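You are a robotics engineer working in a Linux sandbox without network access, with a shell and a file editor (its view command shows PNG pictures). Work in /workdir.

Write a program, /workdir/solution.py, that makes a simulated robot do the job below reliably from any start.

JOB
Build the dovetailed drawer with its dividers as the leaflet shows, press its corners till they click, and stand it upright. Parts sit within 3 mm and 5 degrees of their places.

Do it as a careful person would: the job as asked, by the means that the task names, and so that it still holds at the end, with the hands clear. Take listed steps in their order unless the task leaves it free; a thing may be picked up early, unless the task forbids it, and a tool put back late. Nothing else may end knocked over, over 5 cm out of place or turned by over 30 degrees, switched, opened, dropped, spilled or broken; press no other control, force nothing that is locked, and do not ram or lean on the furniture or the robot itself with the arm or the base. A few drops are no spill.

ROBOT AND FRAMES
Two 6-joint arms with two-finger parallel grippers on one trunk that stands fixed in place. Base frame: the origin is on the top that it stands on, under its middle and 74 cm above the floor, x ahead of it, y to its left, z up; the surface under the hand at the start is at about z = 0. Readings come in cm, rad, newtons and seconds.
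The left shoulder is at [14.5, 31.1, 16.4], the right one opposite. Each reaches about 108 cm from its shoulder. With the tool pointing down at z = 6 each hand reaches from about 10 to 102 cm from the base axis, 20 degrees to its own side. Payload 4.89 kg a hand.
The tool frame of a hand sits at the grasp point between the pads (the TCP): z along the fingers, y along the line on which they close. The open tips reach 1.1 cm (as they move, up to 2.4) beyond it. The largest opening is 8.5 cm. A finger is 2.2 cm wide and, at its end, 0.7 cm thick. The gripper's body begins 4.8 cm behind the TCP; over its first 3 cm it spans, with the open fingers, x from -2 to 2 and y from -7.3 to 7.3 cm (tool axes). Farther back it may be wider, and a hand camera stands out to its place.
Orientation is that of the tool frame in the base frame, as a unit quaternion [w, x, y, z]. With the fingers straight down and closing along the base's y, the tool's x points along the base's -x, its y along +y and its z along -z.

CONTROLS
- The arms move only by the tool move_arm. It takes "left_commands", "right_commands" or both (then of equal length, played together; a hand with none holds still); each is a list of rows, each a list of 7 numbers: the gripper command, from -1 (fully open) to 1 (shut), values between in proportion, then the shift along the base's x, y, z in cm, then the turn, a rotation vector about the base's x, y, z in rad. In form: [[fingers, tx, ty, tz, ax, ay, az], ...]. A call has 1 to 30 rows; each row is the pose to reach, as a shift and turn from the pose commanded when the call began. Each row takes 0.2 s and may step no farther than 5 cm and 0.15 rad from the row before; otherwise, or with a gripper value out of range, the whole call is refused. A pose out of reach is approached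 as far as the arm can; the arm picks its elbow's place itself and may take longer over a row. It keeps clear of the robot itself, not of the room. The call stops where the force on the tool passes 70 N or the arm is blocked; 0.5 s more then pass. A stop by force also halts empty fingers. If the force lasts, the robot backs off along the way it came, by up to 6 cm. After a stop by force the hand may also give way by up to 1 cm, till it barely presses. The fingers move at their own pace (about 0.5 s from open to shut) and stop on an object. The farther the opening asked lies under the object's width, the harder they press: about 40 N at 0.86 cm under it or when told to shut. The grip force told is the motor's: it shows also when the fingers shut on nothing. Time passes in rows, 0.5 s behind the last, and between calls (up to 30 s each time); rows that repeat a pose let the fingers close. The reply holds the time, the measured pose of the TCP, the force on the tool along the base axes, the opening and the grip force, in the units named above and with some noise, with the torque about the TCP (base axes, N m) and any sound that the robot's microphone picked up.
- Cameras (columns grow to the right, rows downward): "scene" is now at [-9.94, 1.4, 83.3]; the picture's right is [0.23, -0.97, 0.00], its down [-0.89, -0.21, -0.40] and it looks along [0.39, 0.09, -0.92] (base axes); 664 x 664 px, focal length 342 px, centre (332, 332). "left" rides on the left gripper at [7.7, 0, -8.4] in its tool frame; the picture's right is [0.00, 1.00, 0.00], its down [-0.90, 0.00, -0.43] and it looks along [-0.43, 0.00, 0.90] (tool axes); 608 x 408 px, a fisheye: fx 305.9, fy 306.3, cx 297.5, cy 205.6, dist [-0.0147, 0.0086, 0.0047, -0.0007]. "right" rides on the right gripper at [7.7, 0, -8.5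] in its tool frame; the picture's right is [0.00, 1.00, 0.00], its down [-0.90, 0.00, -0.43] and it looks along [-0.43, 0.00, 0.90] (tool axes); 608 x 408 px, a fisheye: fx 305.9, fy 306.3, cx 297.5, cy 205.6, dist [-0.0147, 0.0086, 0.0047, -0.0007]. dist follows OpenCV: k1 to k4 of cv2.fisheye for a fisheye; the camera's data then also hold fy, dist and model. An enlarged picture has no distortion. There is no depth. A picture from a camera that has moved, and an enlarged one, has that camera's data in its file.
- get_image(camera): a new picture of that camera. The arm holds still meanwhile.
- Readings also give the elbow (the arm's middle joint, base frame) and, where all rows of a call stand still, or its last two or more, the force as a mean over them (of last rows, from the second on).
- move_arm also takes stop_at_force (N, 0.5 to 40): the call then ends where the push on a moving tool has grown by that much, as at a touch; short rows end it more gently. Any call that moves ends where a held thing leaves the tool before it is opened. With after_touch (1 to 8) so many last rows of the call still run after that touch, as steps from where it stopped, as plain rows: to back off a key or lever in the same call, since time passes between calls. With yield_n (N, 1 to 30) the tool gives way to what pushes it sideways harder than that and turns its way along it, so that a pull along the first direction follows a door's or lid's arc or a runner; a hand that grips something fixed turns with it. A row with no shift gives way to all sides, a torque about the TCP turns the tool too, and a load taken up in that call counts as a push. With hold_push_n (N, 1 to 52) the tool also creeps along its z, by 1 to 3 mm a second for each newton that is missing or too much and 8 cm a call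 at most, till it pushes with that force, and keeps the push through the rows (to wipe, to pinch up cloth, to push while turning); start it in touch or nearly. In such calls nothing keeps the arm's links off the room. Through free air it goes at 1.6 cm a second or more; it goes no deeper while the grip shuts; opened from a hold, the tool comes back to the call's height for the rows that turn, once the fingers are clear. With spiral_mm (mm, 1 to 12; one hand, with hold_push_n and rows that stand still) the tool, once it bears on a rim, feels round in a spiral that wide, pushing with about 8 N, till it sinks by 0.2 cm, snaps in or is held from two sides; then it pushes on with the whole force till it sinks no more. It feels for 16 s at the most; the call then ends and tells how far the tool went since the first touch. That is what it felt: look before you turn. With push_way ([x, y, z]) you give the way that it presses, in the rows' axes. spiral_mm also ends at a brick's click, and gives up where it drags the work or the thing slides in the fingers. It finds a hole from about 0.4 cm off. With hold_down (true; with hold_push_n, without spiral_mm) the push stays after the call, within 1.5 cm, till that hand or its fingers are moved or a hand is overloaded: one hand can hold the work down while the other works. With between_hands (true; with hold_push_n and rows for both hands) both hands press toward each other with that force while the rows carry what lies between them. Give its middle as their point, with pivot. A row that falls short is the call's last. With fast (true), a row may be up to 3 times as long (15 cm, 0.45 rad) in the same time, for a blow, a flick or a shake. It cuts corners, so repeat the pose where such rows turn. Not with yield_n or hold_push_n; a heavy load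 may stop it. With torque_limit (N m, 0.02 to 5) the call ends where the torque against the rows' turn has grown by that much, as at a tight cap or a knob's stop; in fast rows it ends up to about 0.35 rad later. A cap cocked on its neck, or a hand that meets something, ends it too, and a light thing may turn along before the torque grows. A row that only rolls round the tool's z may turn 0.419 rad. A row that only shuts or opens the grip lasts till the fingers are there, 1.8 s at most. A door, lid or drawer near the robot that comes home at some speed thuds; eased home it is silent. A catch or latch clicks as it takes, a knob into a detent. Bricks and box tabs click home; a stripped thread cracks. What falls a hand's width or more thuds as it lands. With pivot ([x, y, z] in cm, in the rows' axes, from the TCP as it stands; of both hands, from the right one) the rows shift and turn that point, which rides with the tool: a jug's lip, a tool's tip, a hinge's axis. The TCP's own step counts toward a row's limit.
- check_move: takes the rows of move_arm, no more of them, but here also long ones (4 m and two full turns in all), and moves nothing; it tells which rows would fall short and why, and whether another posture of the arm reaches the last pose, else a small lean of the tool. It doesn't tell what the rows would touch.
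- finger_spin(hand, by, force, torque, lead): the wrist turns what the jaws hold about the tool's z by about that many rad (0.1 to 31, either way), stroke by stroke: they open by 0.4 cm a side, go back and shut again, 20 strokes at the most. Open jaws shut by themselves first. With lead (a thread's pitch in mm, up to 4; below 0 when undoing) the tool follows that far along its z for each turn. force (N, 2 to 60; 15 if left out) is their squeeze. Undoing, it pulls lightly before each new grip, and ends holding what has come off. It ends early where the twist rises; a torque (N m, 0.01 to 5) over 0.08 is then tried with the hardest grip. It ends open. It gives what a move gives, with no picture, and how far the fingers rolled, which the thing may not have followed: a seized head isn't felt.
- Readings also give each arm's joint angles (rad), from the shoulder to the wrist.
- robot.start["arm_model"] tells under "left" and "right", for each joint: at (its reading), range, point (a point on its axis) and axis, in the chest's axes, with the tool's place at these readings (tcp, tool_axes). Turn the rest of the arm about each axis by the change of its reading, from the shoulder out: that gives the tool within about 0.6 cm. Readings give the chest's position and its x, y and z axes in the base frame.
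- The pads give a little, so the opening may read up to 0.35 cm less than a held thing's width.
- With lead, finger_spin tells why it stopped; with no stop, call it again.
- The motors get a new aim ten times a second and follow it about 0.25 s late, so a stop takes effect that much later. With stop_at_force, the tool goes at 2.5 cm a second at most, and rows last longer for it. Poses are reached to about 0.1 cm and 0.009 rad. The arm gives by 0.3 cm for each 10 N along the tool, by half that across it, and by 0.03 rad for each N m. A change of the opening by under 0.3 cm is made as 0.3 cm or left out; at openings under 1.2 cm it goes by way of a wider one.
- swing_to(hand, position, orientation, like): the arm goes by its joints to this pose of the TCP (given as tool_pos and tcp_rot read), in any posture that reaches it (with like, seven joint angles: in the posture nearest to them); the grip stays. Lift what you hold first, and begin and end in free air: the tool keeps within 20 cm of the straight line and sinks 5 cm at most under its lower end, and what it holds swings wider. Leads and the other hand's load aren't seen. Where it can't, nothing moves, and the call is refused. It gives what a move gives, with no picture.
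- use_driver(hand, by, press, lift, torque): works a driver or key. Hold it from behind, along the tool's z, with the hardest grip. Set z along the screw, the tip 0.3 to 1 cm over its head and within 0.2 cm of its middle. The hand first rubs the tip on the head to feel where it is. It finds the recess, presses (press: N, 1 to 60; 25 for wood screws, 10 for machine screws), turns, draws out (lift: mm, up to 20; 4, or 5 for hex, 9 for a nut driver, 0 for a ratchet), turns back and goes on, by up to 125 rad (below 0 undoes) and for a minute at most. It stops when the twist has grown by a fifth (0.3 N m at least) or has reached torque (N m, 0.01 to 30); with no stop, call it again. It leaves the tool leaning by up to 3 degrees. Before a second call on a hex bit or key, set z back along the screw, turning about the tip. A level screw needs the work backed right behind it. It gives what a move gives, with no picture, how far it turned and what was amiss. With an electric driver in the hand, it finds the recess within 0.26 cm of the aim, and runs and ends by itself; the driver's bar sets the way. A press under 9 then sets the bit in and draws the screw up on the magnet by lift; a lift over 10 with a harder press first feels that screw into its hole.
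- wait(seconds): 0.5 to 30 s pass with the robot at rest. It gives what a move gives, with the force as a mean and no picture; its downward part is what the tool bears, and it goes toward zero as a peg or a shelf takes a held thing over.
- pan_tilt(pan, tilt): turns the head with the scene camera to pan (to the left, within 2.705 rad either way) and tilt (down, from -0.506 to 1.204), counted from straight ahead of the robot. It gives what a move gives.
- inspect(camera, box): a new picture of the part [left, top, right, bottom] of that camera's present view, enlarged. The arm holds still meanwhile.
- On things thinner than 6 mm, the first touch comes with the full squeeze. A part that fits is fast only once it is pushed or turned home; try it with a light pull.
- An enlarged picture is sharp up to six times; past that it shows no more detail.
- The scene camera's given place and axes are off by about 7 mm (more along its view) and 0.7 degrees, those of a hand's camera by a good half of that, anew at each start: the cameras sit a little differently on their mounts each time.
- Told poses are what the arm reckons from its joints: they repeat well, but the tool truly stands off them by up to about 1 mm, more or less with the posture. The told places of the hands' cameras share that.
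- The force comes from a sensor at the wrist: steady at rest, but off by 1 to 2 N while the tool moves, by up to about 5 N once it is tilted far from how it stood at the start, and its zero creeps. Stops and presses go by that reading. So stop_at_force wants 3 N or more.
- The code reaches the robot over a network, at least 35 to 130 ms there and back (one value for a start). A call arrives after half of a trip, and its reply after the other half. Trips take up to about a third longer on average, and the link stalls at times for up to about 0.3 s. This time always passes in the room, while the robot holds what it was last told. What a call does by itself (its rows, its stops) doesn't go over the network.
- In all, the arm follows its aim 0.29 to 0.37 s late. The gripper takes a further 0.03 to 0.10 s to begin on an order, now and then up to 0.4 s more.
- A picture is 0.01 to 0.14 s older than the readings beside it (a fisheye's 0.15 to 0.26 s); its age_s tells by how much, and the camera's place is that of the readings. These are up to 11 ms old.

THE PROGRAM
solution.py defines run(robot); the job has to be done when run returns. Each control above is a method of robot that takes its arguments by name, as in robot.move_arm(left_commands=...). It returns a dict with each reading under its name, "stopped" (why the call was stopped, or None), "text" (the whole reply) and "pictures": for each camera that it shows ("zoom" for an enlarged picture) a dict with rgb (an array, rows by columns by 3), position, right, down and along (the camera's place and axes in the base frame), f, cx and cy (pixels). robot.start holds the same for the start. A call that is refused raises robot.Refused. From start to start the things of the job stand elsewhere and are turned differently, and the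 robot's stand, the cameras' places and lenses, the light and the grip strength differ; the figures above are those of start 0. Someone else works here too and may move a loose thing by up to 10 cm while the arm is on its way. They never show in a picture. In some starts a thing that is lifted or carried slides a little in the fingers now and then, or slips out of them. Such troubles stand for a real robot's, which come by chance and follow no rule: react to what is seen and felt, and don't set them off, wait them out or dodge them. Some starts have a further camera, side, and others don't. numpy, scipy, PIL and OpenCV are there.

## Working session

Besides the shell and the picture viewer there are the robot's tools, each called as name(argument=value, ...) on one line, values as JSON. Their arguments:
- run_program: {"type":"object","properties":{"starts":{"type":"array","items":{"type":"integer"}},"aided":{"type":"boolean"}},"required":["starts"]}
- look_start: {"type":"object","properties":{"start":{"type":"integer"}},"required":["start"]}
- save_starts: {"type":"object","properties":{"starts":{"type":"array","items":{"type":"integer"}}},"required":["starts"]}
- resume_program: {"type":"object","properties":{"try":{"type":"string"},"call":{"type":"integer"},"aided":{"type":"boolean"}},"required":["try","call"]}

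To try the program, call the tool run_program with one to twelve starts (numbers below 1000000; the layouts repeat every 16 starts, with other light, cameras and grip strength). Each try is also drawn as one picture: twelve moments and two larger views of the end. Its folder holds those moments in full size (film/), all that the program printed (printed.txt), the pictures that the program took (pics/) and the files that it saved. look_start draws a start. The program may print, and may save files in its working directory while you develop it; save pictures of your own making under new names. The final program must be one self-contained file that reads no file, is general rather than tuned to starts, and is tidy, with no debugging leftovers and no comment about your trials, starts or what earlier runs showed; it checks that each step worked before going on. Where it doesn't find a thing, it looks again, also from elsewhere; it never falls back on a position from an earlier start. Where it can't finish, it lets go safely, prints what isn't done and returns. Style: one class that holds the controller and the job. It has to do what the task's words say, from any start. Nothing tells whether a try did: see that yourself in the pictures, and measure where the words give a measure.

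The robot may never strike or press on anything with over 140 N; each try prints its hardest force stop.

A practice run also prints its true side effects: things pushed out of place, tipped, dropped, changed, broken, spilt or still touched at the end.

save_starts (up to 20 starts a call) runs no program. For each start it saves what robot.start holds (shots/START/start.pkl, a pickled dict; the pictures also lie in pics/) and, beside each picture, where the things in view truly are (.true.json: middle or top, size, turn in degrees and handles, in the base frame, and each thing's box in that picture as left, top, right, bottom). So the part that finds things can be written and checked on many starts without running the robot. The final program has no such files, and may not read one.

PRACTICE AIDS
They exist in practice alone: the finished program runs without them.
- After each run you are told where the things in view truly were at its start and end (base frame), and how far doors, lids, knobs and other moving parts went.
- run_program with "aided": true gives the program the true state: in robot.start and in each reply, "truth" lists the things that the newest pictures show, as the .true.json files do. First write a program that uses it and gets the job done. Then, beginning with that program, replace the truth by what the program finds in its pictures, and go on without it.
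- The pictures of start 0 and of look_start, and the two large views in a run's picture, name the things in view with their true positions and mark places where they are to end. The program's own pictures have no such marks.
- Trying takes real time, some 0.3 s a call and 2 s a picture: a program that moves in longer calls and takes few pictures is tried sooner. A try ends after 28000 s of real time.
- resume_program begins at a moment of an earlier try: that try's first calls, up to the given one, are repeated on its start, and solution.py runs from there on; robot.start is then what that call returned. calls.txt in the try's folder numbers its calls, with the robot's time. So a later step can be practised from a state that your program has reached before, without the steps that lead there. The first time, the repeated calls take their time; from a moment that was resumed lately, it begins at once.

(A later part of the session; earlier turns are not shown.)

```bash
cd /workdir && ls && wc -l src/*.py && cat build.py && cat src/a_geo.py
```

```text
build.py
dev
pics
runs
shots
solution.py
src
start0
  481 src/a_geo.py
  142 src/b_arm.py
  116 src/c_models.py
  164 src/d_robot.py
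  211 src/e_seeing.py
  123 src/f_handling.py
  201 src/g_job.py
   25 src/x_collect.py
 1463 total
import sys,glob
text=''.join(open(f).read().rstrip('\n')+'\n\n' for f in sorted(glob.glob('/workdir/src/[a-h]_*.py'))).rstrip('\n')+'\n'
open('/workdir/dev/final.py','w').write(text)
for extra in sys.argv[1:]: text+='\n\n'+open(f'/workdir/src/{extra}.py').read()
open('/workdir/solution.py','w').write(text)
import functools
import itertools
from types import SimpleNamespace as Record

import cv2
import numpy as np
from scipy import fft
from scipy.spatial import ConvexHull
from scipy.spatial.transform import Rotation

# ---------------------------------------------------------------- rigid motions (cm, rad)

X, Y, Z = np.eye(3)
E, SAME = np.eye(6), np.eye(4)


def pose(place=(0, 0, 0), axes=None):
    matrix = np.eye(4)
    matrix[:3, 3] = place
    if axes is not None:
        matrix[:3, :3] = axes
    return matrix


def shift(x=0.0, y=0.0, z=0.0):
    return pose((x, y, z))


def turn(vector, about=(0, 0, 0)):
    """Rotation by a rotation vector about a point."""
    axes = Rotation.from_rotvec(vector).as_matrix()
    return pose(np.asarray(about) - axes @ about, axes)


def spin(axis, degrees, about=(0, 0, 0)):
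    return turn(np.asarray(axis) * np.radians(degrees), about)


def inverse(matrix):
    return pose(-matrix[:3, :3].T @ matrix[:3, 3], matrix[:3, :3].T)


def apply(matrix, points):
    return np.asarray(points, float) @ matrix[:3, :3].T + matrix[:3, 3]


def difference(start, end, point=(0, 0, 0)):
    """Shift of a body's point and turn of the body (base axes) from one pose to another."""
    angle = Rotation.from_matrix(end[:3, :3] @ start[:3, :3].T).as_rotvec()
    return np.r_[apply(end, point) - apply(start, point), angle]


def moved(matrix, step, point=(0, 0, 0)):
    """The pose after such a shift and turn."""
    return pose(step[:3]) @ turn(step[3:], apply(matrix, point)) @ matrix


def unit(vectors):
    return vectors / np.linalg.norm(vectors, axis=-1, keepdims=True)


def heading(vector):
    return np.degrees(np.arctan2(vector[1], vector[0]))


# ---------------------------------------------------------------- solids


def block(xs, ys, zs):
    return np.array(list(itertools.product(xs, ys, zs)), float)


def bulk(pieces):
    """A union of convex pieces, each given by its corners."""
    faces = [np.unique(ConvexHull(corners).equations.round(6), axis=0) for corners in pieces]
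    most = max(map(len, faces))
    corners = np.vstack(pieces)
    low, high = corners.min(0), corners.max(0)
    return Record(planes=np.array([np.vstack([f, np.repeat(f[:1], most - len(f), 0)]) for f in faces]),
                  middle=(low + high) / 2, box=block(*zip(low, high)))


def centre(body):
    return apply(body.pose, body.shape.middle)


def corners(body):
    return apply(body.pose, body.shape.box)


def distance(shape, points):
    """How far points (in the shape's frame) are outside it; an underestimate off its corners."""
    return (shape.planes[..., :3] @ points.T + shape.planes[..., 3:]).max(1).min(0)


def solid(pieces, rounded=(), outline=False, spacing=0.5):
    """A bulk with samples along its true edges, to be found in pictures; its rounded pieces have no edges."""
    shape, segments = bulk(pieces), []
    shape.planes = bulk(pieces + list(rounded)).planes
    for corners in pieces:
        hull = ConvexHull(corners)
        for i, (triangle, others) in enumerate(zip(hull.simplices, hull.neighbors)):
            for k, j in enumerate(others):
                if j > i and hull.equations[i, :3] @ hull.equations[j, :3] < 0.999:
                    segments.append(corners[np.delete(triangle, k)])
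    samples = []
    for a, b in segments:
        length = np.linalg.norm(b - a)
        count = max(2, int(round(length / spacing))) if length > 0.3 else 0
        samples += [np.r_[a + (b - a) * (i + 0.5) / count, (b - a) / length, length / count / 2]
                    for i in range(count)]
    samples = np.array(samples)
    across = unit(np.cross(samples[:, 3:6], [0.53, 0.61, 0.59]))
    filled = np.zeros(len(samples))
    for angle in (np.arange(72) + 0.3) * np.pi / 36:
        probe = samples[:, :3] + 0.01 * (np.cos(angle) * across + np.sin(angle) * np.cross(samples[:, 3:6], across))
        filled += distance(shape, probe) < 1e-5
    samples = samples[(abs(filled - 36) > 1) & (filled < 68)]
    samples = samples[np.unique(samples[:, :3].round(2), axis=0, return_index=True)[1]]
    shape.points, shape.tangents, shape.reach = samples[:, :3], samples[:, 3:6], samples[:, 6]
    shape.outline = np.full(len(samples), outline)
    return shape


def hidden(body, points, eye):
    """Which points a body, be it a solid or a set of balls, hides from the eye."""
    if hasattr(body, "balls"):
        rays, centres = points - eye, body.balls[:, :3] - eye
        along = np.clip(centres @ rays.T / (rays ** 2).sum(1), 0, 1)
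        return (np.linalg.norm(along[..., None] * rays - centres[:, None], axis=2) < body.balls[:, 3:]).any(0)
    back = inverse(body.pose)
    points, eye = apply(back, points), apply(back, eye)
    normals, offsets = body.shape.planes[..., :3], body.shape.planes[..., 3:] + 0.004
    start, slope = normals @ points.T + offsets, normals @ (eye - points).T
    with np.errstate(divide="ignore", invalid="ignore"):
        crossing = -start / slope
    enter = np.where(slope < 0, crossing, 0).max(1)
    leave = np.where(slope >= 0, crossing, 1).min(1)
    return (np.maximum(enter, 0) < np.minimum(leave, 1)).any(0)


# ---------------------------------------------------------------- pictures


def project(view, points):
    local = apply(inverse(view.pose), points)
    return local[..., :2] / np.maximum(local[..., 2:], 1e-3) * view.f + view.centre


def sample(image, pixels):
    flat = pixels.reshape(len(pixels), -1, 2).astype(np.float32)
    values = cv2.remap(image, flat[..., 0], flat[..., 1], cv2.INTER_LINEAR, borderMode=cv2.BORDER_REPLICATE)
    return values.reshape(pixels.shape[:-1] + image.shape[2:])


def visible_edges(view, body, scenery):
    """The edge samples of a body that the view shows: place, pixel, pixel normal, pixel half length."""
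    shape = body.shape
    points = apply(body.pose, shape.points)
    pixels = project(view, points)
    ends = project(view, points + shape.tangents @ body.pose[:3, :3].T * shape.reach[:, None]) - pixels
    reach = np.linalg.norm(ends, axis=1)
    depth = apply(inverse(view.pose), points)[:, 2]
    keep = (depth > 3) & (reach > 1) & (pixels > 6).all(1) & (pixels < np.array(view.image.shape[1::-1]) - 7).all(1)
    if shape.outline.any():
        sight = shape.points - apply(inverse(body.pose), view.pose[:3, 3])
        keep &= ~shape.outline | (distance(shape, shape.points + 0.05 * unit(sight)) > 0)
    for other in [body] + [b for b in scenery if b is not body] + view.screens:
        index = np.flatnonzero(keep)
        keep[index] = ~hidden(other, points[index], view.pose[:3, 3])
    normals = ends[keep][:, ::-1] * [1, -1] / reach[keep, None]
    return Record(points=points[keep], pixels=pixels[keep], normals=normals, reach=reach[keep],
                  scale=view.f / depth[keep], index=np.flatnonzero(keep), kind=abs(shape.tangents[keep]).argmax(1))


def balance(kinds):
    """Weights that keep a part's many long edges from drowning its few cross edges."""
    return 1 / np.sqrt(np.bincount(kinds)[kinds] + 10)


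def edge_profiles(view, edges, span):
    """Colour contrast across each edge sample, for pixel offsets from -span to span."""
    offsets = np.arange(-span - 1, span + 2)
    along = edges.normals[:, ::-1] * [-1, 1] * np.minimum(edges.reach, 14)[:, None] * 0.85
    grid = (edges.pixels[:, None, None] + offsets[:, None, None] * edges.normals[:, None, None]
            + np.linspace(-1, 1, 11)[:, None] * along[:, None, None])
    colours = sample(view.image, grid).mean(2)
    return np.linalg.norm(colours[:, 2:] - colours[:, :-2], axis=2)


def match_edges(view, edges, radius):
    """Offset (px) and trust of the picture edge that best answers each sample within the radius (cm)."""
    window = np.maximum(radius * edges.scale, 2.0)[:, None]
    span = int(min(window.max(), 40)) + 4
    contrast = edge_profiles(view, edges, span)
    offsets = np.arange(-span + 1, span)
    left, middle, right = contrast[:, :-2], contrast[:, 1:-1], contrast[:, 2:]
    peaks = (middle >= left) & (middle > right) & (abs(offsets) <= window + 0.5)
    merit = peaks * np.sqrt(middle) * np.exp(-(offsets / window) ** 2)
    rows, best = np.arange(len(merit)), merit.argmax(1)
    left, middle, right = left[rows, best], middle[rows, best], right[rows, best]
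    found = offsets[best] + 0.5 * (left - right) / np.minimum(left - 2 * middle + right, -1e-6)
    floor = np.percentile(contrast, 25, axis=1)
    strength = np.maximum(middle - floor - view.grain, 0) * (merit[rows, best] > 0)
    return np.clip(found, -span, span), strength ** 2 / (strength ** 2 + (3 * view.grain) ** 2)


def lonely(edge_sets):
    """Trust in each sample: low where another edge runs close beside it and blurs into it."""
    pixels, normals, reach = (np.concatenate([getattr(e, k) for e in edge_sets]) for k in ("pixels", "normals", "reach"))
    result = []
    for edges in edge_sets:
        gap = pixels[None] - edges.pixels[:, None]
        across = abs(np.einsum("ijk,ik->ij", gap, edges.normals))
        along = abs(gap[..., 0] * edges.normals[:, 1:] - gap[..., 1] * edges.normals[:, :1])
        close = (across > 0.7) & (across < 4.5) & (along < reach + 1) & (abs(edges.normals @ normals.T) > 0.9)
        result.append(np.where(close.any(1), 0.08, 1.0))
    return result


def fit(views, bodies, scenery=(), radii=(0.2, 0.12, 0.07, 0.05), mounts=()):
    """Moves the bodies (and the cameras, within their own doubt) till their edges lie on the pictures' edges.

    Bodies, stances and mounts each have a pose and a doubt: the spread of shift and turn, in their own axes,
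    about where they are on entry.  Each body is left with the share of its edges that were found."""
    stances = list({id(v.stance): v.stance for v in views}.values())
    unknowns = list(bodies) + stances + list(mounts)
    slot = {id(u): slice(6 * i, 6 * i + 6) for i, u in enumerate(unknowns)}
    pivots = [b.shape.middle for b in bodies] + [np.zeros(3)] * (len(unknowns) - len(bodies))
    priors = [getattr(u, "told", u.pose) for u in unknowns]
    everything = list(bodies) + list(scenery)

    def levers(points, gradient, pivot):
        return np.hstack([gradient, np.cross(points - pivot, gradient)])

    for radius in radii:
        rows, errors, trusts, spreads, owners = [], [], [], [], []
        for view in views:
            view.pose = view.stance.pose @ view.mount.pose
            sets = [visible_edges(view, body, everything) for body in bodies]
            for number, (body, edges, clear) in enumerate(zip(bodies, sets, lonely(sets))):
                if len(edges.points) == 0:
                    continue
                found, trust = match_edges(view, edges, radius)
                slant = np.einsum("ij,ij->i", edges.normals, edges.pixels - view.centre) / view.f
                gradient = np.c_[edges.normals, -slant] @ view.pose[:3, :3].T * edges.scale[:, None]
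                row = np.zeros((len(found), 6 * len(unknowns)))
                row[:, slot[id(body)]] = levers(edges.points, gradient, centre(body))
                row[:, slot[id(view.stance)]] = -levers(edges.points, gradient, view.stance.pose[:3, 3])
                if id(view.mount) in slot:
                    local = levers(edges.points, gradient, view.pose[:3, 3]).reshape(-1, 2, 3)
                    row[:, slot[id(view.mount)]] = -(local @ view.stance.pose[:3, :3]).reshape(-1, 6)
                rows.append(row)
                errors.append(found)
                trusts.append(np.c_[trust, clear])
                spreads.append(np.c_[np.hypot(0.6, 0.012 * edges.scale), np.hypot(0.5, 0.3 * radius * edges.scale)])
                owners.append(np.c_[np.full(len(found), number), edges.kind])
        if not rows:
            for body in bodies:
                body.share, body.seen = 0.0, 0
            return
        rows, errors, trusts, spreads, owners = map(np.concatenate, (rows, errors, trusts, spreads, owners))
        belief, pull = np.zeros((rows.shape[1],) * 2), np.zeros(rows.shape[1])
        for unknown, pivot, prior in zip(unknowns, pivots, priors):
            axes = np.kron(np.eye(2), prior[:3, :3])
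            k = slot[id(unknown)]
            belief[k, k] = axes @ np.diag(np.asarray(unknown.doubt, float) ** -2) @ axes.T
            pull[k] = belief[k, k] @ difference(unknown.pose, prior, pivot)
        step = np.zeros(rows.shape[1])
        for loose in (3, 2, 1, 1, 1):
            inlier = 1 / (1 + ((errors - rows @ step) / (loose * spreads[:, 1])) ** 2) ** 2
            weighted = rows.T * (trusts.prod(1) * inlier / spreads[:, 0] ** 2)
            information = weighted @ rows + belief
            step = np.linalg.solve(information, weighted @ errors + pull)
        for unknown, pivot in zip(unknowns, pivots):
            unknown.pose = moved(unknown.pose, step[slot[id(unknown)]], pivot)
    for view in views:
        view.pose = view.stance.pose @ view.mount.pose
    good = (abs(errors - rows @ step) < 2 * spreads[:, 1]) * trusts[:, 0]
    spread = np.sqrt(np.diag(np.linalg.inv(information)))
    for number, body in enumerate(bodies):
        mine = owners[:, 0] == number
        body.seen = int(mine.sum())
        body.share = float(np.average(good[mine], weights=balance(owners[mine, 1]))) if body.seen else 0.0
        body.spread = spread[slot[id(body)]]


def refit(views, body, scenery, radii, slide=0.5, mounts=()):
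    """Fits a body that rests on the table: it may slide and turn there, but hardly rise or tilt."""
    upright = abs(body.pose[2, :3]) > 0.7
    body.told = body.pose
    body.doubt = np.r_[np.where(upright, 0.02, slide), np.where(upright, slide / 10, 0.015 if body.stand else 0.004)]
    fit(views, [body], scenery, radii, mounts)


def edge_maps(view, sigma):
    """How clearly each pixel shows an edge, at this blur; a map for each of twelve directions, one below the other."""
    octave = round(2 * np.log2(max(sigma, 0.8))) / 2
    if octave not in view.maps:
        smooth = cv2.GaussianBlur(view.image, (0, 0), 2 ** octave)
        dx, dy = (cv2.Sobel(smooth, cv2.CV_32F, *order) * (2 ** octave / 4) for order in ((1, 0), (0, 1)))
        xx, xy, yy = (np.einsum("ijk,ijk->ij", a, b) * view.mask for a, b in ((dx, dx), (dx, dy), (dy, dy)))
        angles = np.arange(12, dtype=np.float32)[:, None, None] * np.pi / 6
        aligned = np.sqrt(np.maximum(1.5 * (xx - yy) * np.cos(angles) + 3 * xy * np.sin(angles) - (xx + yy) / 2, 0))
        aligned /= aligned + 12
        view.maps[octave] = np.vstack(aligned - aligned.mean(0))
    return view.maps[octave]


def search(views, body, steps, scenery=(), blur=0.1, samples=250):
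    """Moves a body by the one of the steps (shift and turn, base axes) that lays its edges on the most contrast."""
    score, middle = np.zeros(len(steps)), centre(body)
    turns = Rotation.from_rotvec(steps[:, 3:]).as_matrix()
    for view in views:
        edges = visible_edges(view, body, scenery)
        if len(edges.points) == 0:
            continue
        pick = slice(None, None, len(edges.points) // samples + 1)
        maps, size = edge_maps(view, 0.5 * blur * np.median(edges.scale)), np.array(view.mask.shape[::-1])
        rows = np.round(np.angle(edges.normals[pick] @ [1, 1j]) * 12 / np.pi) % 12 * size[1]
        weights = balance(edges.kind)[pick] * pick.step
        lens = np.c_[np.eye(3, 2) * view.f, np.r_[view.centre, 1]] @ view.pose[:3, :3].T
        motions = lens @ np.dstack([turns, middle + steps[:, :3] - view.pose[:3, 3]])
        points = np.c_[edges.points[pick] - middle, np.ones(len(rows))].T.astype(np.float32)
        for k in range(0, len(steps), 2000):
            x, y, depth = (motions[k:k + 2000].astype(np.float32) @ points).transpose(1, 0, 2)
            x, y = (x / depth).clip(0, size[0] - 1), (y / depth).clip(0, size[1] - 1) + rows
            score[k:k + 2000] += cv2.remap(maps, np.float32(x), np.float32(y), cv2.INTER_LINEAR) @ weights
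    body.pose = moved(body.pose, steps[score.argmax()], body.shape.middle)
    return score.max()


def framed(view, points):
    """Which points lie in the picture with no arm before them."""
    pixels = project(view, points)
    inside = (pixels > 6).all(1) & (pixels < np.array(view.image.shape[1::-1]) - 7).all(1)
    for screen in view.screens:
        inside[inside] = ~hidden(screen, points[inside], view.pose[:3, 3])
    return inside


def masked(view, known):
    """The view without what it shows of the known bodies."""
    mask = view.mask.copy()
    for body in known:
        outline = project(view, apply(body.pose, body.shape.points))
        cv2.fillConvexPoly(mask, cv2.convexHull(outline.clip(-3000, 3000).astype(np.int32)), 0)
    return Record(**{**vars(view), "mask": cv2.erode(mask, np.ones((9, 9))), "maps": {}})


def sighted(view, height):
    """The point at this height in the middle of the picture."""
    eye, sight = view.pose[:3, 3], view.pose[:3, 2]
    return eye + sight * (height - eye[2]) / sight[2]


def table_grid(view, height, size, pitch):
    xs, ys = sighted(view, 0)[:2, None] + (np.arange(size) - size // 2) * pitch
    return np.stack(np.meshgrid(xs, ys, height, indexing="ij"), -1)[:, :, 0]


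def scan(view, body):
    """Likely places and turns (score, middle, yaw) of a low body: its level edges are correlated with those of
    the picture as laid out flat at their height."""
    size, pitch = 256, 0.28
    shape, middle = body.shape, centre(body)
    points, tangents = apply(body.pose, shape.points), shape.tangents @ body.pose[:3, :3].T
    level = (abs(tangents[:, 2]) < 0.1) & ~hidden(body, points, middle + 45 * Z)
    places = (points - middle) @ [1, 1j, 0]
    weights = (tangents @ [1, 1j, 0]) ** 2 * shape.reach * balance(abs(shape.tangents).argmax(1))
    layers, guesses, grid = [], [], table_grid(view, middle[2], size, pitch)
    for height in np.unique(points[level, 2].round()):
        layer = level & (points[:, 2].round() == height)
        pixels = project(view, table_grid(view, points[layer, 2].mean(), size, pitch))
        plan = cv2.GaussianBlur(sample(view.image, pixels), (0, 0), 0.8)
        field = -((cv2.Sobel(plan, cv2.CV_32F, 0, 1) + 1j * cv2.Sobel(plan, cv2.CV_32F, 1, 0)) ** 2).sum(2)
        field *= sample(view.mask, pixels) / (abs(field) + 30 * np.sqrt(abs(field)) + 1)
        layers.append((layer, fft.fft2(field.astype(np.complex64))))
    for yaw in range(0, 360, 3):
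        twist, product = np.exp(1j * np.radians(yaw)), 0
        for layer, spectrum in layers:
            cells, template = places[layer] * twist / pitch, np.zeros((size, size), np.complex64)
            np.add.at(template, (cells.real.round().astype(int), cells.imag.round().astype(int)),
                      weights[layer] * twist ** 2)
            product = product + spectrum * fft.fft2(template).conj()
        score = fft.ifft2(product).real.copy()
        for _ in range(2):
            i, j = np.unravel_index(score.argmax(), score.shape)
            guesses.append((score[i, j], grid[i, j], yaw))
            cv2.circle(score, (int(j), int(i)), 9, 0, -1)
    return guesses


def sweep(view, body):
    """Likely places and turns (score, middle, yaw) of a tall body, whose looks change from place to place."""
    middle, steps, guesses = centre(body), lattice((E[0], 7.8, 0.6), (E[1], 7.8, 0.6)), []
    for dx, dy, yaw in itertools.product((-15, 0, 15), (-15, 0, 15), range(0, 360, 6)):
        probe = Record(shape=body.shape, pose=slid(body, sighted(view, middle[2]) + (dx, dy, 0), yaw))
        guesses.append((search([view], probe, steps, blur=0.6, samples=120), centre(probe), yaw))
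    return guesses


def slid(body, middle, yaw):
    """The body's pose with its middle moved there and turned by so many degrees about the upright."""
    return pose(middle - centre(body)) @ spin(Z, yaw, centre(body)) @ body.pose


def candidates(views, body, known, count=12):
    """The likeliest distinct poses of a body in any of the views, each with its view."""
    finder = sweep if corners(body)[:, 2].max() > 8 else scan
    guesses = [(*guess, view) for view in views for guess in finder(masked(view, known), body)]
    chosen = []
    for _, middle, yaw, view in sorted(guesses, key=lambda guess: -guess[0]):
        if len(chosen) < count and all(view is not seen or np.linalg.norm(middle - other) > 2.5
                                       or np.cos(np.radians(yaw - angle)) < 0.9 for other, angle, seen in chosen):
            chosen.append((middle, yaw, view))
    return [(slid(body, middle, yaw), view) for middle, yaw, view in chosen]


def green_sheet(view):
    """The outline on the table around the large green patches in the view; None if there are none."""
    grid = table_grid(view, 0.2, 200, 0.4)
    pixels = project(view, grid)
    red, green, blue = np.moveaxis(sample(view.image, pixels), 2, 0)
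    patches = np.uint8((green > 1.2 * red) & (green > 1.03 * blue) & (sample(view.mask, pixels) > 0.5))
    count, labels, stats, _ = cv2.connectedComponentsWithStats(cv2.morphologyEx(patches, cv2.MORPH_OPEN, np.ones((5, 5))))
    large = [label for label in range(1, count) if stats[label, cv2.CC_STAT_AREA] > 300]
    return cv2.convexHull(np.float32(grid[np.isin(labels, large), :2]))[:, 0] if large else None


def lattice(*axes):
    """All sums of steps along the given (direction of six numbers, half range, pitch)."""
    steps = np.zeros((1, 6))
    for direction, half, pitch in axes:
        count = int(round(half / pitch))
        steps = (steps[:, None] + np.outer(np.arange(-count, count + 1) * pitch, direction)).reshape(-1, 6)
    return steps


def stance_doubt(spread):
    return [spread] * 3 + [spread / 35] * 3


def make_view(picture, mount, spread):
    """A picture with its camera, whose told place may be off by `spread` cm on top of the mount's error."""
    smooth = cv2.GaussianBlur(picture["rgb"].astype(np.float32), (0, 0), 0.8)
    band = cv2.blur(smooth, (9, 1))
    grain = np.percentile(np.linalg.norm(band[2:] - band[:-2], axis=2), 50)
    told, mask = camera_pose(picture), np.pad(np.ones(np.subtract(smooth.shape[:2], 6), np.float32), 3)
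    return Record(image=smooth, stance=Record(pose=told, told=told, doubt=stance_doubt(spread)), mount=mount,
                  pose=told @ mount.pose, f=picture["f"], centre=np.array([picture["cx"], picture["cy"]]) - 0.5,
                  grain=max(1.5 * grain, 1.2), screens=[], mask=mask, maps={})


def camera_pose(picture):
    axes = Rotation.from_matrix(np.c_[picture["right"], picture["down"], picture["along"]]).as_matrix()
    return pose(picture["position"], axes)


def union(members):
    """One solid out of several, each given with its pose."""
    most = max(shape.planes.shape[1] for shape, _ in members)
    planes = [np.pad(shape.planes @ inverse(place), ((0, 0), (0, most - shape.planes.shape[1]), (0, 0)), "edge")
              for shape, place in members]
    box = np.vstack([apply(place, shape.box) for shape, place in members])
    return Record(planes=np.vstack(planes), box=block(*zip(box.min(0), box.max(0))), middle=(box.min(0) + box.max(0)) / 2,
                  points=np.vstack([apply(place, shape.points) for shape, place in members]),
                  tangents=np.vstack([shape.tangents @ place[:3, :3].T for shape, place in members]),
                  reach=np.concatenate([shape.reach for shape, _ in members]),
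                  outline=np.concatenate([shape.outline for shape, _ in members]))


def together(bodies):
    """One body out of several."""
    return Record(shape=union([(body.shape, body.pose) for body in bodies]), pose=SAME)


def lengthwise(body):
    """The level direction in which a resting body is longest."""
    axis = body.pose[:3, (np.ptp(body.shape.box, axis=0) * (abs(body.pose[2, :3]) < 0.5)).argmax()]
    return unit(axis * [1, 1, 0])
```

```bash
cd /workdir && cat src/b_arm.py src/c_models.py
```

```text
# ---------------------------------------------------------------- the arms

HANDS = ("left", "right")
OTHER = {"left": "right", "right": "left"}
UPPER_ARM, FOREARM, WRIST_OFFSET, WRIST, HAND = 42.5, 39.2, 13.4, 10.0, 24.2
DOWN = pose(axes=np.diag([-1.0, 1.0, -1.0]))


def tool_pose(place, yaw=0.0, lean=0.0):
    """Fingers down, then leaning by `lean` degrees towards the heading `yaw`; the camera is on the other side."""
    return pose(place) @ spin(Z, yaw) @ spin(Y, -lean) @ DOWN


def make_arm(start, hand):
    model = start["arm_model"][hand]
    chest = pose(start["chest position"], np.array(start["chest axes"]).T)
    return Record(base=apply(chest, model["point"][0]), side=1 if hand == "left" else -1,
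                  limits=np.array(model["range"])[[0, 1, 3, 4, 5, 6]])


def joints_for(arm, tool):
    """The joint angles, elbow up, that put the tool at a pose; None if there are none."""
    wrist = tool[:3, 3] - HAND * tool[:3, 2] - arm.base
    radius = np.hypot(*wrist[:2])
    if radius < WRIST_OFFSET + 1:
        return None
    azimuth = np.arctan2(wrist[1], wrist[0]) + arm.side * np.arcsin(WRIST_OFFSET / radius)
    out, across = np.array([[np.cos(azimuth), np.sin(azimuth), 0], [-np.sin(azimuth), np.cos(azimuth), 0]])
    link = np.cross(tool[:3, 2], across)
    link /= np.linalg.norm(link)
    ahead, up = (wrist - WRIST * link) @ np.c_[out, Z]
    cosine = (ahead ** 2 + up ** 2 - UPPER_ARM ** 2 - FOREARM ** 2) / (2 * UPPER_ARM * FOREARM)
    if abs(cosine) > 1:
        return None
    elbow = np.arccos(cosine)
    shoulder = np.arctan2(ahead, up) - np.arctan2(FOREARM * np.sin(elbow), UPPER_ARM + FOREARM * cosine)
    return np.array([-arm.side * azimuth, shoulder, elbow, shoulder + elbow + np.arctan2(link[2], link @ out),
                     np.arccos(-arm.side * tool[:3, 2] @ across),
                     arm.side * np.arctan2(-link @ tool[:3, 1], -link @ tool[:3, 0])])


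def posture(arm, joints):
    """The tool's pose, and the corners of the arm's centre line from the base to the wrist."""
    azimuth, shoulder, elbow, pitch, tilt, roll = joints * [-arm.side, 1, 1, 1, 1, arm.side]
    out, across = np.array([[np.cos(azimuth), np.sin(azimuth), 0], [-np.sin(azimuth), np.cos(azimuth), 0]])
    pitch -= shoulder + elbow
    link, offset = np.cos(pitch) * out + np.sin(pitch) * Z, -arm.side * WRIST_OFFSET * across
    corners = np.cumsum([arm.base, offset, UPPER_ARM * (np.sin(shoulder) * out + np.cos(shoulder) * Z), -offset,
                         FOREARM * (np.sin(shoulder + elbow) * out + np.cos(shoulder + elbow) * Z), offset, WRIST * link], 0)
    along = np.sin(tilt) * np.cross(across, link) - arm.side * np.cos(tilt) * across
    x = np.sin(roll) * np.cross(along, link) - np.cos(roll) * link
    return pose(corners[-1] + HAND * along, np.c_[x, np.cross(along, x), along]), corners


def tip_reach(opening):
    """How far the fingertips stand out beyond the TCP."""
    return np.sqrt(5.7 ** 2 - max(opening / 2 - 0.63, 0) ** 2) - 3.3


@functools.lru_cache(None)
def gripper(opening):
    tip, half = tip_reach(opening), opening / 2
    pieces = [block((-3.8, 3.8), (-4.3, 4.3), (-14.2, -6.3)), block((-2, 2), (-3.7, 3.7), (-6.3, -4.8))]
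    for s in (-1, 1):
        root = block((-1.5, 1.5), (s * (half - 0.05), s * (half + 2.2)), [tip - 3.8])
        pieces += [np.vstack([root, block((-1.2, 1.2), (s * (half - 0.05), s * (half + 0.9)), [tip + 0.1])]),
                   np.vstack([root, block((-2, 2), (s * 0.5, s * 6.5), [-6.5])])]
    return bulk(pieces)


def beads(start, end, radius, count=4):
    """Balls (centre and radius) along a line."""
    return np.c_[np.linspace(start, end, count), np.full(count, radius)]


def finger_balls(opening):
    tip, half = tip_reach(opening), opening / 2
    return np.vstack([[(-0.6, s * (half + 0.35), tip - 0.55, 0.55), (0.6, s * (half + 0.35), tip - 0.55, 0.55),
                       (0, s * (half + 0.3), tip - 2, 1.1), (0, s * (half + 0.6), tip - 3.3, 1.2),
                       (0, s * (half + 0.8), tip - 4.8, 2), (0, s * (half / 2 + 2.8), -6, 2)] for s in (-1, 1)])


def arm_balls(arm, joints, opening):
    """Balls that fill the arm, by its sections."""
    tool, c = posture(arm, joints)
    lateral, link, along = (c[1] - c[0]) / WRIST_OFFSET, (c[6] - c[5]) / WRIST, tool[:3, 2]

    def on_tool(balls):
        return np.c_[apply(tool, balls[:, :3]), balls[:, 3]]

    return Record(root=np.vstack([beads(c[0] - 14 * Z, c[0] + 2 * Z, 6, 5),
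                                  beads(c[1] - 9.6 * lateral, c[1] + 2.4 * lateral, 6),
                                  beads(c[1] + 0.4 * lateral, c[2] + 0.4 * lateral, 5, 13)]),
                  forearm=np.vstack([beads(c[2], c[3] - 3 * lateral, 6.5, 3), beads(c[3], c[4], 4.5, 8)]),
                  wrist=np.vstack([beads(c[4] - 1.3 * lateral, c[5] - 0.7 * lateral, 4),
                                   beads(c[5] - link, c[6] + link, 4), beads(c[6] - 2 * along, c[6] + 6 * along, 4, 3)]),
                  camera=on_tool(beads((7.7, 0, -9.5), (4.5, 0, -11.5), 2.8, 2)),
                  palm=on_tool(beads((0, 0, -9), (0, 0, -18), 4.3)), fingers=on_tool(finger_balls(opening)))


def gap(balls, others):
    """For each ball, its gap to the nearest of the others."""
    return (np.linalg.norm(balls[:, None, :3] - others[:, :3], axis=2) - others[:, 3]).min(1) - balls[:, 3]


def clearance(balls, body):
    if hasattr(body, "balls"):
        return gap(balls, body.balls)
    return distance(body.shape, apply(inverse(body.pose), balls[:, :3])) - balls[:, 3]


POLE = np.vstack([beads((0, 0, 2), (0, 0, 7), 5, 2), beads((-3.7, 0, 10), (-15.7, 0, 70), 1.2, 25)])


def pinch(point, yaw, lean, width):
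    """The tool pose whose fingertips, shut on this width, reach down to the point with their lower corners."""
    return tool_pose(point, yaw, lean) @ shift(x=-1.1 * np.clip(lean / 45, -1, 1), z=-tip_reach(width))


def squeezed(grip, shape):
    """A part's pose in the tool's frame once the pads have set it square and midway between them."""
    grip = turn(np.cross(grip[:3, 1] * np.sign(grip[1, 1]), Y)) @ grip
    return shift(y=-apply(grip, shape.middle)[1]) @ grip


def plus_minus(values):
    return sorted({sign * value for value in values for sign in (-1, 1)})


def between(start, goal, pace):
    """Evenly spaced poses after the start, up to the goal, no more than `pace` cm apart."""
    step = difference(start, goal)
    count = int(np.ceil(max(np.linalg.norm(step[:3]) / pace, np.linalg.norm(step[3:]) / 0.1) - 1e-6))
    return [moved(start, step * (i + 1) / count) for i in range(count)]


def swing(arm, start, goal):
    """Tool poses after the start, up to the goal, as the joints turn evenly."""
    probes = [posture(arm, joints)[0] for joints in np.linspace(start, goal, 5)]
    longest = max(max(np.linalg.norm(step[:3]) / 3.0, np.linalg.norm(step[3:]) / 0.11)
                  for step in map(difference, probes, probes[1:]))
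    return [posture(arm, joints)[0] for joints in np.linspace(start, goal, int(4 * longest) + 2)[1:]]
# ---------------------------------------------------------------- the parts
# Drawer frame: x from front to back, y from its underside to its open top, z from its left side to its right.

HEIGHT, WIDTH, INSIDE, THICK = 5.6, 18.9, 9.3, 1.0
GROOVE, GROOVE_DEPTH, PLAY = (0.94, 1.43), 0.42, 0.03
BOTTOM_Y = sum(GROOVE) / 2
DADOS, DADO_WIDTH, SLOTS = (WIDTH / 2 - 2.89, WIDTH / 2 + 2.89), 0.67, (-3.2, 3.2)
FRONT = Record(way=-1, thick=1.4, flare=0.2, tails=((0.82, 2.32), (3.28, 4.78)))
BACK = Record(way=1, thick=1.0, flare=0.19, tails=((0.815, 4.585),))
TIPPING_GRASP = tool_pose((INSIDE + BACK.thick / 2, HEIGHT - 1.9, WIDTH / 2), -90, 45) @ shift(z=-tip_reach(BACK.thick))
FOOTPRINT = block(np.linspace(-INSIDE - 2.4, INSIDE + 1, 12), np.linspace(-WIDTH, HEIGHT, 12), [1])


def side_pieces(outer, inner):
    floor = inner + np.sign(outer - inner) * GROOVE_DEPTH
    xs = (PLAY - INSIDE, INSIDE - PLAY)
    pieces = [block(xs, (0, HEIGHT), (outer, floor)), block(xs, (0, GROOVE[0]), (floor, inner)),
              block(xs, (GROOVE[1], HEIGHT), (floor, inner))]
    for wall in (FRONT, BACK):
        for low, high in wall.tails:
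            tip = block([wall.way * (INSIDE + wall.thick)], (low - wall.flare, high + wall.flare), (outer, inner))
            pieces.append(np.vstack([block([wall.way * xs[1]], (low, high), (outer, inner)), tip]))
    return pieces


def wall_pieces(wall):
    def depth(*values):
        return [wall.way * (INSIDE + value) for value in values]

    zs = (THICK, WIDTH - THICK)
    pieces = [block(depth(GROOVE_DEPTH, wall.thick), (0, HEIGHT), zs), block(depth(0, GROOVE_DEPTH), (0, GROOVE[0]), zs)]
    cuts = [zs[0]] + [z + s * DADO_WIDTH / 2 for z in DADOS for s in (-1, 1)] + [zs[1]]
    pieces += [block(depth(0, GROOVE_DEPTH), (GROOVE[1], HEIGHT), cuts[i:i + 2]) for i in (0, 2, 4)]
    sockets = [(y + s * PLAY, y + s * (PLAY + wall.flare)) for tail in wall.tails for y, s in zip(tail, (-1, 1))]
    cuts = [(0, 0)] + sockets + [(HEIGHT, HEIGHT)]
    for low, high in zip(cuts[::2], cuts[1::2]):
        for root, tip, way in ((zs[0], 0, 1), (zs[1], WIDTH, -1)):
            pieces.append(np.vstack([block(depth(d), (low[k] + ease, high[k] - ease), levels)
                                     for ease, levels in ((0, (root, tip + way * 0.12)), (0.12, [tip]))
                                     for k, d in enumerate((ease, wall.thick - ease))]))
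    return pieces


def knob_piece():
    angles = np.arange(8) * np.pi / 4
    return np.array([[-INSIDE - d, 2.95 + 0.95 * np.cos(a), WIDTH / 2 + 0.95 * np.sin(a)]
                     for a in angles for d in (1.4, 3.0)])


def bottom_pieces():
    def plate(x, z, half):
        return block((-x, x), (BOTTOM_Y - half, BOTTOM_Y + half), (WIDTH / 2 - z, WIDTH / 2 + z))

    return [np.vstack([plate(8.85, 8.4, 0.2), plate(9.08, 8.4, 0.09), plate(9.05, 8.85, 0.08)]),
            np.vstack([plate(9.45, 7.0, 0.2), plate(9.26, 8.4, 0.2), plate(9.65, 7.38, 0.09), plate(9.46, 8.4, 0.09)])]


def divider_pieces(half, slots, solid_half):
    """Own frame: x along it, y across it, z up from its lower edge."""
    def bar(xs, low, high):
        return np.vstack([block(xs, (-0.3, 0.3), (low + 0.1 * (low == 0), high - 0.1 * (high == 3.8))),
                          block(xs, (-0.2, 0.2), (low, high))])

    cuts = [-half] + [x + s * 0.34 for x in slots for s in (-1, 1)] + [half]
    return [bar(cuts[i:i + 2], *(solid_half if i % 2 else (0, 3.8))) for i in range(5)]


def stand_pieces(half, top):
    """A holder for boards that stand along its x."""
    return [block((-7, 7), (-half, half), (0, 1))] + [block((s * 5, s * 6.6), (-half, half), (1, top)) for s in (-1, 1)]


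def make_parts():
    """All things by name, each lying as it does in the kit.  The fingers always close along a part's own y.

    sure: share of its edges that proves it is found; bite: how far below its top the fingertips go;
    seats: its possible poses in the drawer; ready: height above the seat just before it engages;
    keys: points that have to meet; sights: good directions, in its own frame, to watch that from."""
    def sights(x, y, z):
        return unit(block((-x, x), (-y, y), [z]))

    def wall(kind, rounded, place, sure):
        x = kind.way * (INSIDE + kind.thick / 2)
        return Record(shape=solid(wall_pieces(kind), rounded), pose=place @ spin(Y, 90), sure=sure,
                      bite=kind.thick - 0.12, opening=6.8,
                      keys=np.array([(x, HEIGHT / 2, 1), (x, HEIGHT / 2, 6)]), sights=sights(0, 0.9, 0.45))

    def divider(shape, y, seat):
        return Record(shape=shape, pose=shift(0, y, 1), sure=0.55, bite=1.7, opening=2.4, ready=4.6,
                      seats=[seat, seat @ spin(Z, 180)], keys=block(shape.box[[0, -1], 0], [0], [0]),
                      sights=sights(0, 0.8, 0.6), stand="rack")

    long = solid(divider_pieces(9.65, SLOTS, (0, 1.9)))
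    short = solid(divider_pieces(8.4, np.subtract(DADOS, WIDTH / 2), (1.9, 3.8)))
    along = shift(y=BOTTOM_Y + 0.2) @ spin(X, -90)
    across = shift(z=WIDTH / 2) @ along @ spin(Z, 90)
    parts = {
        "left side": Record(shape=solid(side_pieces(0, THICK)), pose=SAME, sure=0.78, bite=0.88, opening=7.2),
        "back": wall(BACK, [], shift(z=INSIDE + BACK.thick), 0.78),
        "front": wall(FRONT, [knob_piece()], shift(z=-INSIDE), 0.55),
        "bottom": Record(shape=solid(bottom_pieces(), outline=True), pose=shift(0, -BOTTOM_Y, 0.4), sure=0.5, bite=3,
                         opening=4, seats=[SAME, spin(Z, 180, (0, BOTTOM_Y, 0))], ready=17.9, stand="holder",
                         keys=block((-9.4, 9.4), [BOTTOM_Y], [1]), sights=sights(0.62, 0.28, 0.7)),
        "right side": Record(shape=solid(side_pieces(WIDTH, WIDTH - THICK)), pose=shift(z=THICK - WIDTH), sure=0.78,
                             bite=0.88, opening=7.2,
                             keys=block((-10, 10), [HEIGHT / 2], [WIDTH - 0.5]), sights=sights(0, 0.94, 0.34)),
        "first long divider": divider(long, 5.7, shift(z=DADOS[0]) @ along),
        "second long divider": divider(long, 1.9, shift(z=DADOS[1]) @ along),
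        "first short divider": divider(short, -1.9, shift(x=SLOTS[0]) @ across),
        "second short divider": divider(short, -5.7, shift(x=SLOTS[1]) @ across),
        "rack": Record(shape=solid(stand_pieces(8, 2.8)), pose=SAME, sure=0.55, stand="rack"),
        "holder": Record(shape=solid(stand_pieces(4, 3.4)), pose=SAME, sure=0.45, stand="holder"),
        "leaflet": Record(shape=solid([np.vstack([block((-9.65, 9.65), (-21, 21), [0]), block([3.75], (-21, 21), [26.5])])],
                                      spacing=1), pose=SAME, sure=0.5)}
    return {name: Record(**{"name": name, "width": np.ptp(part.shape.box[:, 1]), "stand": None, "lost": True, "tries": 0,
                            "seats": [SAME], "ready": 1.4, **vars(part)}) for name, part in parts.items()}
```

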